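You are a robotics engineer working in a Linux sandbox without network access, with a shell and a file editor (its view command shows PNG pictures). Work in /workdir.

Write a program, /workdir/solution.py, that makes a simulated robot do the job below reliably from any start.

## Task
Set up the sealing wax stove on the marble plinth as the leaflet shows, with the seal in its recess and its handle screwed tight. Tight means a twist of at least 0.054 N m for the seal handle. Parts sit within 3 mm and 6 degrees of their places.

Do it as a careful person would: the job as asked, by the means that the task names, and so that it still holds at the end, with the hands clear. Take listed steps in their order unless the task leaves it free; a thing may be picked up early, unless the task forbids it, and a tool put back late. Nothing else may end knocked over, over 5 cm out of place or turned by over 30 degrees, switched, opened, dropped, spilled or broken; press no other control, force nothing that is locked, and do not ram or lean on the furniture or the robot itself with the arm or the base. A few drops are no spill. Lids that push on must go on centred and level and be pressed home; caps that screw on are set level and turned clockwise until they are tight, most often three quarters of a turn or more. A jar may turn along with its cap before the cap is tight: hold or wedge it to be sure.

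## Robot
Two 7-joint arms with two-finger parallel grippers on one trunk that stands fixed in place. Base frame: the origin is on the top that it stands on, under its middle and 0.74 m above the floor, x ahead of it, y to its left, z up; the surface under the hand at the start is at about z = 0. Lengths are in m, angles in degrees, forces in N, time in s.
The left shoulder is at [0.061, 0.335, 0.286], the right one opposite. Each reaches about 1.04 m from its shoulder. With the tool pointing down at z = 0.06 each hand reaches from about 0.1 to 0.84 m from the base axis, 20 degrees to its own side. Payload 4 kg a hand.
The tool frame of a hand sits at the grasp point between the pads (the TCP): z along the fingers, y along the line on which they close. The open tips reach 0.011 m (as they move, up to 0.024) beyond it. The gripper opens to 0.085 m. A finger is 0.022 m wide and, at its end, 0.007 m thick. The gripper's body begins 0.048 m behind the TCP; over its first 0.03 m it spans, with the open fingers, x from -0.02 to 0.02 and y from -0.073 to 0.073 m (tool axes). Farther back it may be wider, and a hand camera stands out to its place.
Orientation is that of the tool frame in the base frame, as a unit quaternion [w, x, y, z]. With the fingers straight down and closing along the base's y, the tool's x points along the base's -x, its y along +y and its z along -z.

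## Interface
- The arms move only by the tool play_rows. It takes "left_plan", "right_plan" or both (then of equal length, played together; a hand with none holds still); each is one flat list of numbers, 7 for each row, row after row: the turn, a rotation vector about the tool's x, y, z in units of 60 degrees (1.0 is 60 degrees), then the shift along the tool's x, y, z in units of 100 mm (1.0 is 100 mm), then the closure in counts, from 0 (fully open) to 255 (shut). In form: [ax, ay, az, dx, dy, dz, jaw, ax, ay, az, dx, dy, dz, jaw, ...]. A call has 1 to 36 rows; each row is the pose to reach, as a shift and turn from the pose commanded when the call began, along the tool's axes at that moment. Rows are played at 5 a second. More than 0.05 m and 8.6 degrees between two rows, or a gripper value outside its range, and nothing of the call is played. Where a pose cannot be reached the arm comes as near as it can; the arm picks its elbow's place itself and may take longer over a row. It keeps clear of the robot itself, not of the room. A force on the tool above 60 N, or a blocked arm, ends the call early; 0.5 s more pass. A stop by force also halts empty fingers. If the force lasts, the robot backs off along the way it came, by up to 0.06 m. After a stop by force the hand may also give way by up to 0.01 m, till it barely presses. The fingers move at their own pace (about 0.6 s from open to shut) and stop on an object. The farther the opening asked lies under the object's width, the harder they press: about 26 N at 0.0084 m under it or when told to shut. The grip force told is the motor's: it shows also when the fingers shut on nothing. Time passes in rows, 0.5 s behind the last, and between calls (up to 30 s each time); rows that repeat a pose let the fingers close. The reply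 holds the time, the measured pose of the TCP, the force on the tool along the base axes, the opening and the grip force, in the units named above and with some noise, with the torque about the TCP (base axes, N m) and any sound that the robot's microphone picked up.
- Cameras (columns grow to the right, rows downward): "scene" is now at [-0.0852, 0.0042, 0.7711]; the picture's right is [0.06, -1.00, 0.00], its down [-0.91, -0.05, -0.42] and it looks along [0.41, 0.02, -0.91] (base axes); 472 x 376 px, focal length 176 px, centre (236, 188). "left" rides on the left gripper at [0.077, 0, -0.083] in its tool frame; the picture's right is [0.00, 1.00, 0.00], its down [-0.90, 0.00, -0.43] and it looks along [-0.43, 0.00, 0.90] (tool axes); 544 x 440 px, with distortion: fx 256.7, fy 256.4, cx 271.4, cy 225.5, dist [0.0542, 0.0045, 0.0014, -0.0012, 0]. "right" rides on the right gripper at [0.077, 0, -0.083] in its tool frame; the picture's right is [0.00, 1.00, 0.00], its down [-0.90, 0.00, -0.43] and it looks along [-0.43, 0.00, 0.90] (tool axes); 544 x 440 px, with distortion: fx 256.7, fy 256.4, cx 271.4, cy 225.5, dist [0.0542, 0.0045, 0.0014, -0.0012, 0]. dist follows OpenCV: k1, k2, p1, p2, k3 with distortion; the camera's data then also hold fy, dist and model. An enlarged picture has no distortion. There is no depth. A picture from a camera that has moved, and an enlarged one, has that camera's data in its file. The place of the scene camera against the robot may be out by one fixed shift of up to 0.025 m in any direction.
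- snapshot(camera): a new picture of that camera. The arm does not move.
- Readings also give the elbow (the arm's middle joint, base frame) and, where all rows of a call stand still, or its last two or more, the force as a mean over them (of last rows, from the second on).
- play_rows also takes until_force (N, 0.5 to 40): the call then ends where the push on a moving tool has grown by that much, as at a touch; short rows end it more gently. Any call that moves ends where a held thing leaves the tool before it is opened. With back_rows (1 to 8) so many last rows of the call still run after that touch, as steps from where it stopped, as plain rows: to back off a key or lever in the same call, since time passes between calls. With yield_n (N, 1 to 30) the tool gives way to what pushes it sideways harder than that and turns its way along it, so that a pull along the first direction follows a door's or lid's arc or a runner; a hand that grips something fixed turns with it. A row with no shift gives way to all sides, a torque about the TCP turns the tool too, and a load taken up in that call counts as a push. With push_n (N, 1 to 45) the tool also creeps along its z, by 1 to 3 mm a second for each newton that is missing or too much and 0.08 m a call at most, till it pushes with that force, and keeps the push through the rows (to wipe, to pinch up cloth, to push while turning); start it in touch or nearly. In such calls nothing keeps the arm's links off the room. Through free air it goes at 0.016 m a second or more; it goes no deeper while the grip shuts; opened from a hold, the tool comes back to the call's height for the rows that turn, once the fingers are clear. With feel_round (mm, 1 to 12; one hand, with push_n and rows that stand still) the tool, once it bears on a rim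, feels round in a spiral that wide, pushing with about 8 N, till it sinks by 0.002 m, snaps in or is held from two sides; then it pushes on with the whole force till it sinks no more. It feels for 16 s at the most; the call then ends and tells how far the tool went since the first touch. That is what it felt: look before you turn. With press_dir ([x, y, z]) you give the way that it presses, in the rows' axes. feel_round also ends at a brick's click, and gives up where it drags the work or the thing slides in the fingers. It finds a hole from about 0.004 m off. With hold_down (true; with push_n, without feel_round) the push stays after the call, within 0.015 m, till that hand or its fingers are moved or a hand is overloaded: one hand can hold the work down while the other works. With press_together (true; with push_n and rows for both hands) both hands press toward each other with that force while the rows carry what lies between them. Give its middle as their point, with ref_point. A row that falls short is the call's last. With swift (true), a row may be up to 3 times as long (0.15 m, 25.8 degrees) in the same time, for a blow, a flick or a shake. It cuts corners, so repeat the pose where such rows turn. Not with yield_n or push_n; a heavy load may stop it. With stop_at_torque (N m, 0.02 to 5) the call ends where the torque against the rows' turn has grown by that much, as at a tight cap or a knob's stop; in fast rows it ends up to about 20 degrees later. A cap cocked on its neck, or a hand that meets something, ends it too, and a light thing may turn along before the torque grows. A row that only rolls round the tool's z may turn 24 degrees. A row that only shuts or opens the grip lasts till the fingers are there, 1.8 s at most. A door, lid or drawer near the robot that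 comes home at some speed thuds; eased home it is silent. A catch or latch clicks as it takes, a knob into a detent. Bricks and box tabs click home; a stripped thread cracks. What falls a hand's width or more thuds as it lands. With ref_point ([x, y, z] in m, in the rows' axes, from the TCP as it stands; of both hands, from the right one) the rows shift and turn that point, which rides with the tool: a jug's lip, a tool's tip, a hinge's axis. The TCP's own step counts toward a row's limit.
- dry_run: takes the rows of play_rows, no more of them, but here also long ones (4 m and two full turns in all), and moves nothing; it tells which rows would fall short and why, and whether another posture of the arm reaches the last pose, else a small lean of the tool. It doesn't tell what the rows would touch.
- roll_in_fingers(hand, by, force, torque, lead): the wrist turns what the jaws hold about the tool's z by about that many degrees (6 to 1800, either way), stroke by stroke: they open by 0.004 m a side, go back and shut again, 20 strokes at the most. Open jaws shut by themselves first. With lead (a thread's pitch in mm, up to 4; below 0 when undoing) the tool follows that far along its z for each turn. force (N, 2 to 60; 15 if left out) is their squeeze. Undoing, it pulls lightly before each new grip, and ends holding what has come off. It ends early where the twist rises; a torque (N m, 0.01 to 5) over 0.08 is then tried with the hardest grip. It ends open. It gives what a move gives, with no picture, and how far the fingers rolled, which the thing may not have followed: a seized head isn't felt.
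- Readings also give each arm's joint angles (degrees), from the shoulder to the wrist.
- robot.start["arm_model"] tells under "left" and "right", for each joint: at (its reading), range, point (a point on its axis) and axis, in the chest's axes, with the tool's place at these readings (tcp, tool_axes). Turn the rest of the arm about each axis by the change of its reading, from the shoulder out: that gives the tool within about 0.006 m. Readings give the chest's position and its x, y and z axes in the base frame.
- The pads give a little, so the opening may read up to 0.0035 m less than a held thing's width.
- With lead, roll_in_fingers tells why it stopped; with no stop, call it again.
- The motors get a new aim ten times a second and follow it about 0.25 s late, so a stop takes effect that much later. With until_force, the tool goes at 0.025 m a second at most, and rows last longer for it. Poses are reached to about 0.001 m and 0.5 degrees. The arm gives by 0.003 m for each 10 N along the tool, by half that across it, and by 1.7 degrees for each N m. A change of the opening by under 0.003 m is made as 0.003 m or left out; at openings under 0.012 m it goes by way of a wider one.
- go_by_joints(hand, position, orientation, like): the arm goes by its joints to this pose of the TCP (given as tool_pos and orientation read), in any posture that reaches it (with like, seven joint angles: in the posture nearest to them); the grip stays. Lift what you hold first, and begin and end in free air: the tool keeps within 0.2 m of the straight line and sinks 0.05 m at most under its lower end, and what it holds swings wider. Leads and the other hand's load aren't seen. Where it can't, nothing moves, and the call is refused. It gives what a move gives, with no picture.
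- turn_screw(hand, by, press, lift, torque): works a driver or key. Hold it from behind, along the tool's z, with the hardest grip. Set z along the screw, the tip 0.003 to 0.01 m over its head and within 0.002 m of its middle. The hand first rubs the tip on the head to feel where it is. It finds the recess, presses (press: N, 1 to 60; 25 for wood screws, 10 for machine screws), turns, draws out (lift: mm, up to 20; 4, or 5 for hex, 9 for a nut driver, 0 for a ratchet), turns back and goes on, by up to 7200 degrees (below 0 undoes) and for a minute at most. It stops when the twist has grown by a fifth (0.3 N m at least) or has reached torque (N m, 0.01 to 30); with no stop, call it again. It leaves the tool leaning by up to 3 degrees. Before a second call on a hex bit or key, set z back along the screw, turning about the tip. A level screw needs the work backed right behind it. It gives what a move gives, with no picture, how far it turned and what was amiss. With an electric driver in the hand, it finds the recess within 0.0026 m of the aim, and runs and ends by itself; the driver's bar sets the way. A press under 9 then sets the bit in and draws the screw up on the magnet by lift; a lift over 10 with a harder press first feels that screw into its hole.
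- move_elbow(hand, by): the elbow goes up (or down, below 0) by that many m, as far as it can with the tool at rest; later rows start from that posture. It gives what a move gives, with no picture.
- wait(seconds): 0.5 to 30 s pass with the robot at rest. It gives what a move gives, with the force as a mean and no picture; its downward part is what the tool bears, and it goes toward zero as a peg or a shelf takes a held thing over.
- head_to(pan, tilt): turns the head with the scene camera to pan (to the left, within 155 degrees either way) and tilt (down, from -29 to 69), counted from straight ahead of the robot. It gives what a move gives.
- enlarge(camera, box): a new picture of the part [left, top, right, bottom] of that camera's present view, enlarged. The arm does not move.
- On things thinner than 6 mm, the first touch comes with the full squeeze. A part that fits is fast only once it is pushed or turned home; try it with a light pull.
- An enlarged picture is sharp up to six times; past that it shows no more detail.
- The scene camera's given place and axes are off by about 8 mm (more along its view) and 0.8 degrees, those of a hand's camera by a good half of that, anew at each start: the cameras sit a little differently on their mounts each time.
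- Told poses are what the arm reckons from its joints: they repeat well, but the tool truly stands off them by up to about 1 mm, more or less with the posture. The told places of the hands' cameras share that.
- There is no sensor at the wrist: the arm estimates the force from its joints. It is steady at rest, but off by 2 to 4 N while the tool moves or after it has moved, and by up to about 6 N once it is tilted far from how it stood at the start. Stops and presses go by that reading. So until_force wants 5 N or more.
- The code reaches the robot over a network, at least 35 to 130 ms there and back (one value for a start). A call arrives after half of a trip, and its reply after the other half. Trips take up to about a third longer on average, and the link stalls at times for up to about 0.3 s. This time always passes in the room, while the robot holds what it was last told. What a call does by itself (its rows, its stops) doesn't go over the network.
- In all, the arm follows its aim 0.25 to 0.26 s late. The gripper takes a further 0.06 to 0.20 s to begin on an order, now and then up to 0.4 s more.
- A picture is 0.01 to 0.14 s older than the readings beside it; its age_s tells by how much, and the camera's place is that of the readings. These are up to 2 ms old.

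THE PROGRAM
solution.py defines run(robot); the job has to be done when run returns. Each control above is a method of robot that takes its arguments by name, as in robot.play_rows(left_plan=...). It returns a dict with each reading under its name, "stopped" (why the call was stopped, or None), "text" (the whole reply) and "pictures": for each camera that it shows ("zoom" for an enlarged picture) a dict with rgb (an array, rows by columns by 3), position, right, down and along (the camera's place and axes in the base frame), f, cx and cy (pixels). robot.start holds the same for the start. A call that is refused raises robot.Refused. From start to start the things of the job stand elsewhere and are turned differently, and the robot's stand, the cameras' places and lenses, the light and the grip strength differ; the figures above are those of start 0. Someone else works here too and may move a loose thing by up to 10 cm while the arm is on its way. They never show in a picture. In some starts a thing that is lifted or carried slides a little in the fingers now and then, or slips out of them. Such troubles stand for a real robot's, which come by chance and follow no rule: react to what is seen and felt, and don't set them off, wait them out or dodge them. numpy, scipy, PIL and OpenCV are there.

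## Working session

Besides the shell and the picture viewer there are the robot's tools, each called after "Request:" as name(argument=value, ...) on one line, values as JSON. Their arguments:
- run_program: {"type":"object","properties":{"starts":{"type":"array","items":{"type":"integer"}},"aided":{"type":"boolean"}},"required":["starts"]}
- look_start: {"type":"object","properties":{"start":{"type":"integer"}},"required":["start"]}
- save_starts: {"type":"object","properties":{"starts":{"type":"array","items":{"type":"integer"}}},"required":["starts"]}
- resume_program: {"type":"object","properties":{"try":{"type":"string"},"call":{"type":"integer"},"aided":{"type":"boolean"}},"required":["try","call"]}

Start 0 reads:
time_s: 0.0
left_tool_pos: [0.527, 0.4814, 0.2621]
left_orientation: [-0.001, 0.0, 1.0, 0.0]
left_ft_force: [0.0, 0.0, 0.0]
left_torque: [0.0, 0.0, 0.0]
left_finger_gap: 0.0851
left_grip_force: 0.2
left_joint angles: [9.5, 31.2, 46.1, 80.9, -22.5, 77.4, -142.6]
left_elbow: [0.2799, 0.3011, 0.6431]
right_tool_pos: [0.373, -0.0468, 0.3286]
right_orientation: [0.0, 0.0, 1.0, 0.0]
right_ft_force: [0.0, 0.0, 0.0]
right_torque: [0.0, 0.0, 0.0]
right_finger_gap: 0.0851
right_grip_force: 0.0
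right_joint angles: [34.3, 16.0, -10.4, 84.0, 2.9, 80.3, 135.2]
right_elbow: [0.1581, -0.27, 0.6909]
chest position: [0.0001, -0.0002, 0.2857]
chest axes: [[1.0, 0.0, 0.0], [0.0, 1.0, 0.0], [0.0, 0.0, 1.0]]
head pan, tilt: [3.2, 65.5]
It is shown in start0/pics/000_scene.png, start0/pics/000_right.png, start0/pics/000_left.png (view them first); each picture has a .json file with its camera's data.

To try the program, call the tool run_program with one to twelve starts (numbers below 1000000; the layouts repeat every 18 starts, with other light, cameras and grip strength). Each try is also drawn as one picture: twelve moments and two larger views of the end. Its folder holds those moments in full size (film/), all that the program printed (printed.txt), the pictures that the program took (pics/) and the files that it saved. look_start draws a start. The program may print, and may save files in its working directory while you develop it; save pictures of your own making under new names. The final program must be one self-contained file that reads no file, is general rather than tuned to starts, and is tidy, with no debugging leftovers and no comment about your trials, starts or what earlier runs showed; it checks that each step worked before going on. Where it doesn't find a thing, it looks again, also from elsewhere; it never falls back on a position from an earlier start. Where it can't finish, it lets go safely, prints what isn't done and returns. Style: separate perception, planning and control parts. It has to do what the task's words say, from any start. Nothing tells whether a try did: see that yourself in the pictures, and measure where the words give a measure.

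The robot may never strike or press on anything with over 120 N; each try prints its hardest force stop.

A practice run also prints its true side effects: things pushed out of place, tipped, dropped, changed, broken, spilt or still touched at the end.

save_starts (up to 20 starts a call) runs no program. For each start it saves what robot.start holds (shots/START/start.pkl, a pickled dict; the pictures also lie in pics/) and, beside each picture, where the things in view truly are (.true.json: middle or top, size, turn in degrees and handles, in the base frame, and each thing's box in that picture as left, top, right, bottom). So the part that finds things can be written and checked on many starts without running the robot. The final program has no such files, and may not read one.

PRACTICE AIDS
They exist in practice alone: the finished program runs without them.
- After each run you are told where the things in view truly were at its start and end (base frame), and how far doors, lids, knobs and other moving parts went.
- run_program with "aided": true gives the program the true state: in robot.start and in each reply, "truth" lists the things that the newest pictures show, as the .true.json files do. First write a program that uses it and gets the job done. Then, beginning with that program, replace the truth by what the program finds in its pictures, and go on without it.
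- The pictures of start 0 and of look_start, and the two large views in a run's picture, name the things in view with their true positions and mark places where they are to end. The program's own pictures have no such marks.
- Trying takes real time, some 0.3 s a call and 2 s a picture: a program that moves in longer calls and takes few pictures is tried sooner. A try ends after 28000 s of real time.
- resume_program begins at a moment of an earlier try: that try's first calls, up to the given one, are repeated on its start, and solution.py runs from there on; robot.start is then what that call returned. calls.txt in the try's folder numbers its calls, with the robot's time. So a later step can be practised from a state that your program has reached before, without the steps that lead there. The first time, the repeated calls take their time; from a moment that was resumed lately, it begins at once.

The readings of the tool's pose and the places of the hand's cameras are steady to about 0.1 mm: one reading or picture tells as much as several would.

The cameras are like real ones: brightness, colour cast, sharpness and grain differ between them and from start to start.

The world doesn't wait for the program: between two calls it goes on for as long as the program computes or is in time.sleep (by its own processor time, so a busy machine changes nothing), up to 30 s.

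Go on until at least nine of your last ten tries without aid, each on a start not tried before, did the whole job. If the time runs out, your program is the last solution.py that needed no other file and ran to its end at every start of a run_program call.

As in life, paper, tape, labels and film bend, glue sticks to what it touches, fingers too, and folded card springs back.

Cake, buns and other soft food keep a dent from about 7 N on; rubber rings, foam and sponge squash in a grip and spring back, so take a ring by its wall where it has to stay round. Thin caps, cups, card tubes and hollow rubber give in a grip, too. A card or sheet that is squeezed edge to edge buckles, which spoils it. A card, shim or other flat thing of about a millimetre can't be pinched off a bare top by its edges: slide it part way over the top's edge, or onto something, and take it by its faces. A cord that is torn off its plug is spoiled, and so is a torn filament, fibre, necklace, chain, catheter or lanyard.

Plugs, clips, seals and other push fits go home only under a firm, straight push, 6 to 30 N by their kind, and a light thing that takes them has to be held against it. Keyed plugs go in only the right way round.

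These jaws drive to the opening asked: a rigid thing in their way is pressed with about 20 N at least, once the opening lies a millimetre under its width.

```bash
cd /workdir; ls -laR . | head -50; for f in start0/pics/*.json; do echo $f; cat $f; echo; done; nproc; free -g; python3 -V; pip list 2>/dev/null
```

```text
.:
total 16
drwxr-xr-x  4 agent agent 4096 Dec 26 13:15 .
drwxr-xr-x 22 root  root  4096 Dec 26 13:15 ..
drwxr-xr-x  2 agent agent 4096 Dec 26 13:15 pics
drwxr-xr-x  3 agent agent 4096 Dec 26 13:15 start0

./pics:
total 8
drwxr-xr-x 2 agent agent 4096 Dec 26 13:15 .
drwxr-xr-x 4 agent agent 4096 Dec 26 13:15 ..

./start0:
total 12
drwxr-xr-x 3 agent agent 4096 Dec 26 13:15 .
drwxr-xr-x 4 agent agent 4096 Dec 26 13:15 ..
drwxr-xr-x 2 agent agent 4096 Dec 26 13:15 pics

./start0/pics:
total 972
drwxr-xr-x 2 agent agent   4096 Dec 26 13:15 .
drwxr-xr-x 3 agent agent   4096 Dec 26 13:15 ..
-rw-r--r-- 1 agent agent    275 Jan  1  1970 000_left.json
-rw-r--r-- 1 agent agent 332019 Jan  1  1970 000_left.png
-rw-r--r-- 1 agent agent    272 Jan  1  1970 000_right.json
-rw-r--r-- 1 agent agent 351731 Jan  1  1970 000_right.png
-rw-r--r-- 1 agent agent    198 Jan  1  1970 000_scene.json
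-rw-r--r-- 1 agent agent 282733 Jan  1  1970 000_scene.png
start0/pics/000_left.json
{"position": [0.4522, 0.4816, 0.3435], "right": [0.0026, 1.0, -0.0003], "down": [0.9034, -0.0022, 0.4288], "along": [0.4288, -0.0014, -0.9034], "f": 256.7, "cx": 271.4, "cy": 225.5, "fy": 256.4, "dist": [0.0542, 0.0045, 0.0014, -0.0012, 0], "model": "radial", "age_s": 0.049}
start0/pics/000_right.json
{"position": [0.296, -0.0463, 0.4107], "right": [0.0015, 1.0, -0.0], "down": [0.9027, -0.0014, 0.4303], "along": [0.4303, -0.0007, -0.9027], "f": 256.7, "cx": 271.4, "cy": 225.5, "fy": 256.4, "dist": [0.0542, 0.0045, 0.0014, -0.0012, 0], "model": "radial", "age_s": 0.025}
start0/pics/000_scene.json
{"position": [-0.0852, 0.0042, 0.7711], "right": [0.0553, -0.9985, 0.0], "down": [-0.9082, -0.0503, -0.4155], "along": [0.4148, 0.023, -0.9096], "f": 175.9, "cx": 236.0, "cy": 188.0, "age_s": 0.045}
2
               total        used        free      shared  buff/cache   available
Mem:               3           0           3           0           0           3
Swap:              0           0           0
Python 3.13.15
```

View /workdir/start0/pics/000_scene.png

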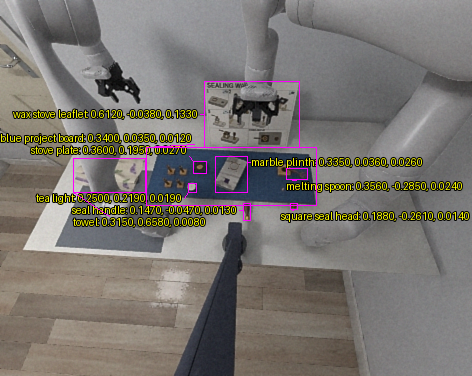

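View /workdir/start0/pics/000_right.png

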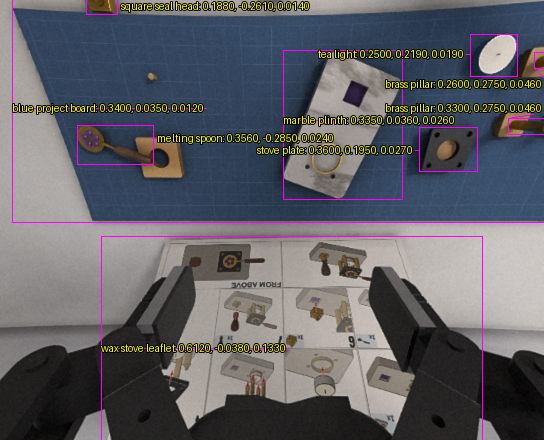

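View /workdir/start0/pics/000_left.png

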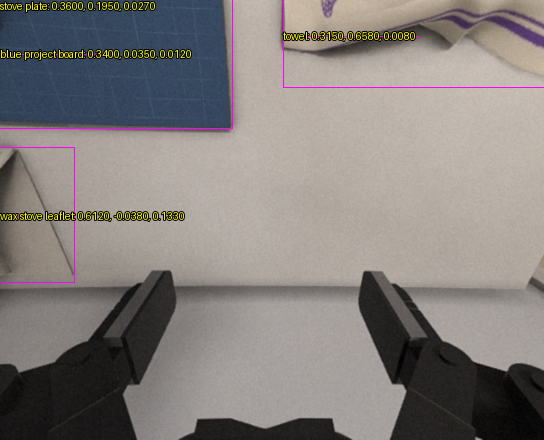

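Request:
save_starts(starts=[0,1,2,3,4,5,6,7,8,9,10,11,12,13,14,15,16,17])

```text
shots/0: start.pkl, pics/000_scene.true.json, pics/000_right.true.json, pics/000_left.true.json
shots/1: start.pkl, pics/000_scene.true.json, pics/000_right.true.json, pics/000_left.true.json
shots/2: start.pkl, pics/000_scene.true.json, pics/000_right.true.json, pics/000_left.true.json
shots/3: start.pkl, pics/000_scene.true.json, pics/000_right.true.json, pics/000_left.true.json
shots/4: start.pkl, pics/000_scene.true.json, pics/000_right.true.json, pics/000_left.true.json
shots/5: start.pkl, pics/000_scene.true.json, pics/000_right.true.json, pics/000_left.true.json
shots/6: start.pkl, pics/000_scene.true.json, pics/000_right.true.json, pics/000_left.true.json
shots/7: start.pkl, pics/000_scene.true.json, pics/000_right.true.json, pics/000_left.true.json
shots/8: start.pkl, pics/000_scene.true.json, pics/000_right.true.json, pics/000_left.true.json
shots/9: start.pkl, pics/000_scene.true.json, pics/000_right.true.json, pics/000_left.true.json
shots/10: start.pkl, pics/000_scene.true.json, pics/000_right.true.json, pics/000_left.true.json
shots/11: start.pkl, pics/000_scene.true.json, pics/000_right.true.json, pics/000_left.true.json
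shots/12: start.pkl, pics/000_scene.true.json, pics/000_right.true.json, pics/000_left.true.json
shots/13: start.pkl, pics/000_scene.true.json, pics/000_right.true.json, pics/000_left.true.json
shots/14: start.pkl, pics/000_scene.true.json, pics/000_right.true.json, pics/000_left.true.json
shots/15: start.pkl, pics/000_scene.true.json, pics/000_right.true.json, pics/000_left.true.json
shots/16: start.pkl, pics/000_scene.true.json, pics/000_right.true.json, pics/000_left.true.json
shots/17: start.pkl, pics/000_scene.true.json, pics/000_right.true.json, pics/000_left.true.json
```

```bash
cd /workdir; ls -R shots | head -40; for f in shots/0/pics/*.true.json; do echo $f; cat $f; echo; done; python3 -c "
import numpy, scipy, cv2, PIL; print(numpy.__version__, scipy.__version__, cv2.__version__, PIL.__version__)"; python3 -c "import matplotlib; print('mpl')"; python3 -c "import torch"; python3 -c "import sklearn"; which gcc g++
```

```text
shots:
0
1
10
11
12
13
14
15
16
17
2
3
4
5
6
7
8
9

shots/0:
pics
start.pkl

shots/0/pics:
000_left.json
000_left.png
000_left.true.json
000_right.json
000_right.png
000_right.true.json
000_scene.json
000_scene.png
000_scene.true.json

shots/1:
pics
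start.pkl

shots/1/pics:
shots/0/pics/000_left.true.json
{"time_s": 0.0, "things": [{"name": "marble plinth", "centre": [0.335, 0.036, 0.026], "size": [0.17, 0.1, 0.029], "yaw": 160.0, "tilt": 0, "foot_top_z": [0.011, 0.04]}, {"name": "tea light", "centre": [0.25, 0.219, 0.019], "size": [0.038, 0.038, 0.016], "yaw": 139.0, "tilt": 0, "foot_top_z": [0.011, 0.027]}, {"name": "brass pillar", "centre": [0.26, 0.275, 0.046], "size": [0.012, 0.012, 0.066], "yaw": -90.0, "tilt": 0, "foot_top_z": [0.013, 0.079]}, {"name": "brass pillar", "centre": [0.33, 0.275, 0.046], "size": [0.012, 0.012, 0.066], "yaw": -90.0, "tilt": 0, "foot_top_z": [0.013, 0.079]}, {"name": "stove plate", "centre": [0.36, 0.195, 0.027], "size": [0.058, 0.058, 0.008], "yaw": -90.0, "tilt": 0, "foot_top_z": [0.023, 0.031], "box": [-30, -18, -6, 17]}, {"name": "melting spoon", "centre": [0.356, -0.285, 0.024], "size": [0.106, 0.036, 0.024], "yaw": -109.0, "tilt": 1, "foot_top_z": [0.011, 0.037]}, {"name": "square seal head", "centre": [0.188, -0.261, 0.014], "size": [0.024, 0.024, 0.027], "yaw": 88.0, "tilt": 0, "foot_top_z": [0.0, 0.027]}, {"name": "seal handle", "centre": [0.147, -0.047, 0.013], "size": [0.029, 0.029, 0.075], "yaw": -99.0, "tilt": 84, "foot_top_z": [-0.01, 0.036]}, {"name": "blue project board", "centre": [0.34, 0.035, 0.012], "size": [0.8, 0.28, 0.024], "yaw": -90.0, "tilt": 0, "foot_top_z": [0.0, 0.024], "box": [-30, -18, 232, 128]}, {"name": "wax stove leaflet", "centre": [0.612, -0.038, 0.133], "size": [0.42, 0.193, 0.265], "yaw": -89.0, "tilt": 0, "foot_top_z": [0.0, 0.265], "box": [-18, 147, 74, 282]}, {"name": "towel", "centre": [0.315, 0.658, 0.008], "corners": [[0.201, 0.511, 0.016], [0.399, 0.496, 0.001], [0.434, 0.808, 0.003], [0.252, 0.822, 0.001]], "top_z": 0.044, "own_corners":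 [[0.434, 0.808, 0.003], [0.252, 0.822, 0.001], [0.238, 0.507, 0.001], [0.368, 0.501, 0.001]], "lies_open": 0.44, "box": [283, -16, 570, 87]}]}
shots/0/pics/000_right.true.json
{"time_s": 0.0, "things": [{"name": "marble plinth", "centre": [0.335, 0.036, 0.026], "size": [0.17, 0.1, 0.029], "yaw": 160.0, "tilt": 0, "foot_top_z": [0.011, 0.04], "box": [283, 50, 402, 199]}, {"name": "tea light", "centre": [0.25, 0.219, 0.019], "size": [0.038, 0.038, 0.016], "yaw": 139.0, "tilt": 0, "foot_top_z": [0.011, 0.027], "box": [470, 34, 517, 76]}, {"name": "brass pillar", "centre": [0.26, 0.275, 0.046], "size": [0.012, 0.012, 0.066], "yaw": -90.0, "tilt": 0, "foot_top_z": [0.013, 0.079], "box": [534, 52, 564, 68]}, {"name": "brass pillar", "centre": [0.33, 0.275, 0.046], "size": [0.012, 0.012, 0.066], "yaw": -90.0, "tilt": 0, "foot_top_z": [0.013, 0.079], "box": [508, 118, 559, 134]}, {"name": "stove plate", "centre": [0.36, 0.195, 0.027], "size": [0.058, 0.058, 0.008], "yaw": -90.0, "tilt": 0, "foot_top_z": [0.023, 0.031], "box": [419, 127, 477, 171]}, {"name": "melting spoon", "centre": [0.356, -0.285, 0.024], "size": [0.106, 0.036, 0.024], "yaw": -109.0, "tilt": 1, "foot_top_z": [0.011, 0.037], "box": [77, 125, 153, 164]}, {"name": "square seal head", "centre": [0.188, -0.261, 0.014], "size": [0.024, 0.024, 0.027], "yaw": 88.0, "tilt": 0, "foot_top_z": [0.0, 0.027], "box": [86, -8, 117, 14]}, {"name": "seal handle", "centre": [0.147, -0.047, 0.013], "size": [0.029, 0.029, 0.075], "yaw": -99.0, "tilt": 84, "foot_top_z": [-0.01, 0.036]}, {"name": "blue project board", "centre": [0.34, 0.035, 0.012], "size": [0.8, 0.28, 0.024], "yaw": -90.0, "tilt": 0, "foot_top_z": [0.0, 0.024], "box": [12, -2, 569, 222]}, {"name": "wax stove leaflet", "centre": [0.612, -0.038, 0.133], "size": [0.42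, 0.193, 0.265], "yaw": -89.0, "tilt": 0, "foot_top_z": [0.0, 0.265], "box": [101, 236, 482, 462]}, {"name": "towel", "centre": [0.315, 0.658, 0.008], "corners": [[0.201, 0.511, 0.016], [0.399, 0.496, 0.001], [0.434, 0.808, 0.003], [0.252, 0.822, 0.001]], "top_z": 0.044, "own_corners": [[0.434, 0.808, 0.003], [0.252, 0.822, 0.001], [0.238, 0.507, 0.001], [0.368, 0.501, 0.001]], "lies_open": 0.44}]}
shots/0/pics/000_scene.true.json
{"time_s": 0.0, "things": [{"name": "marble plinth", "centre": [0.335, 0.036, 0.026], "size": [0.17, 0.1, 0.029], "yaw": 160.0, "tilt": 0, "foot_top_z": [0.011, 0.04], "box": [215, 156, 247, 192]}, {"name": "tea light", "centre": [0.25, 0.219, 0.019], "size": [0.038, 0.038, 0.016], "yaw": 139.0, "tilt": 0, "foot_top_z": [0.011, 0.027], "box": [188, 183, 196, 192]}, {"name": "brass pillar", "centre": [0.26, 0.275, 0.046], "size": [0.012, 0.012, 0.066], "yaw": -90.0, "tilt": 0, "foot_top_z": [0.013, 0.079]}, {"name": "brass pillar", "centre": [0.33, 0.275, 0.046], "size": [0.012, 0.012, 0.066], "yaw": -90.0, "tilt": 0, "foot_top_z": [0.013, 0.079]}, {"name": "stove plate", "centre": [0.36, 0.195, 0.027], "size": [0.058, 0.058, 0.008], "yaw": -90.0, "tilt": 0, "foot_top_z": [0.023, 0.031], "box": [193, 161, 206, 173]}, {"name": "melting spoon", "centre": [0.356, -0.285, 0.024], "size": [0.106, 0.036, 0.024], "yaw": -109.0, "tilt": 1, "foot_top_z": [0.011, 0.037], "box": [286, 168, 307, 179]}, {"name": "square seal head", "centre": [0.188, -0.261, 0.014], "size": [0.024, 0.024, 0.027], "yaw": 88.0, "tilt": 0, "foot_top_z": [0.0, 0.027], "box": [290, 203, 297, 209]}, {"name": "seal handle", "centre": [0.147, -0.047, 0.013], "size": [0.029, 0.029, 0.075], "yaw": -99.0, "tilt": 84, "foot_top_z": [-0.01, 0.036], "box": [243, 203, 250, 220]}, {"name": "blue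 project board", "centre": [0.34, 0.035, 0.012], "size": [0.8, 0.28, 0.024], "yaw": -90.0, "tilt": 0, "foot_top_z": [0.0, 0.024], "box": [146, 147, 316, 205]}, {"name": "wax stove leaflet", "centre": [0.612, -0.038, 0.133], "size": [0.42, 0.193, 0.265], "yaw": -89.0, "tilt": 0, "foot_top_z": [0.0, 0.265], "box": [204, 81, 299, 147]}, {"name": "towel", "centre": [0.315, 0.658, 0.008], "corners": [[0.201, 0.511, 0.016], [0.399, 0.496, 0.001], [0.434, 0.808, 0.003], [0.252, 0.822, 0.001]], "top_z": 0.044, "own_corners": [[0.434, 0.808, 0.003], [0.252, 0.822, 0.001], [0.238, 0.507, 0.001], [0.368, 0.501, 0.001]], "lies_open": 0.44, "box": [73, 158, 145, 192]}]}
2.3.5 1.16.1 4.12.0 12.3.0Traceback (most recent call last):
  File "<string>", line 1, in <module>
    import matplotlib; print('mpl')
    ^^^^^^^^^^^^^^^^^
ModuleNotFoundError: No module named 'matplotlib'
Traceback (most recent call last):
  File "<string>", line 1, in <module>
    import torch
ModuleNotFoundError: No module named 'torch'
Traceback (most recent call last):
  File "<string>", line 1, in <module>
    import sklearn
ModuleNotFoundError: No module named 'sklearn'
which: no gcc in (/usr/local/sbin:/usr/local/bin:/usr/sbin:/usr/bin:/sbin:/bin)
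which: no g++ in (/usr/local/sbin:/usr/local/bin:/usr/sbin:/usr/bin:/sbin:/bin)
```

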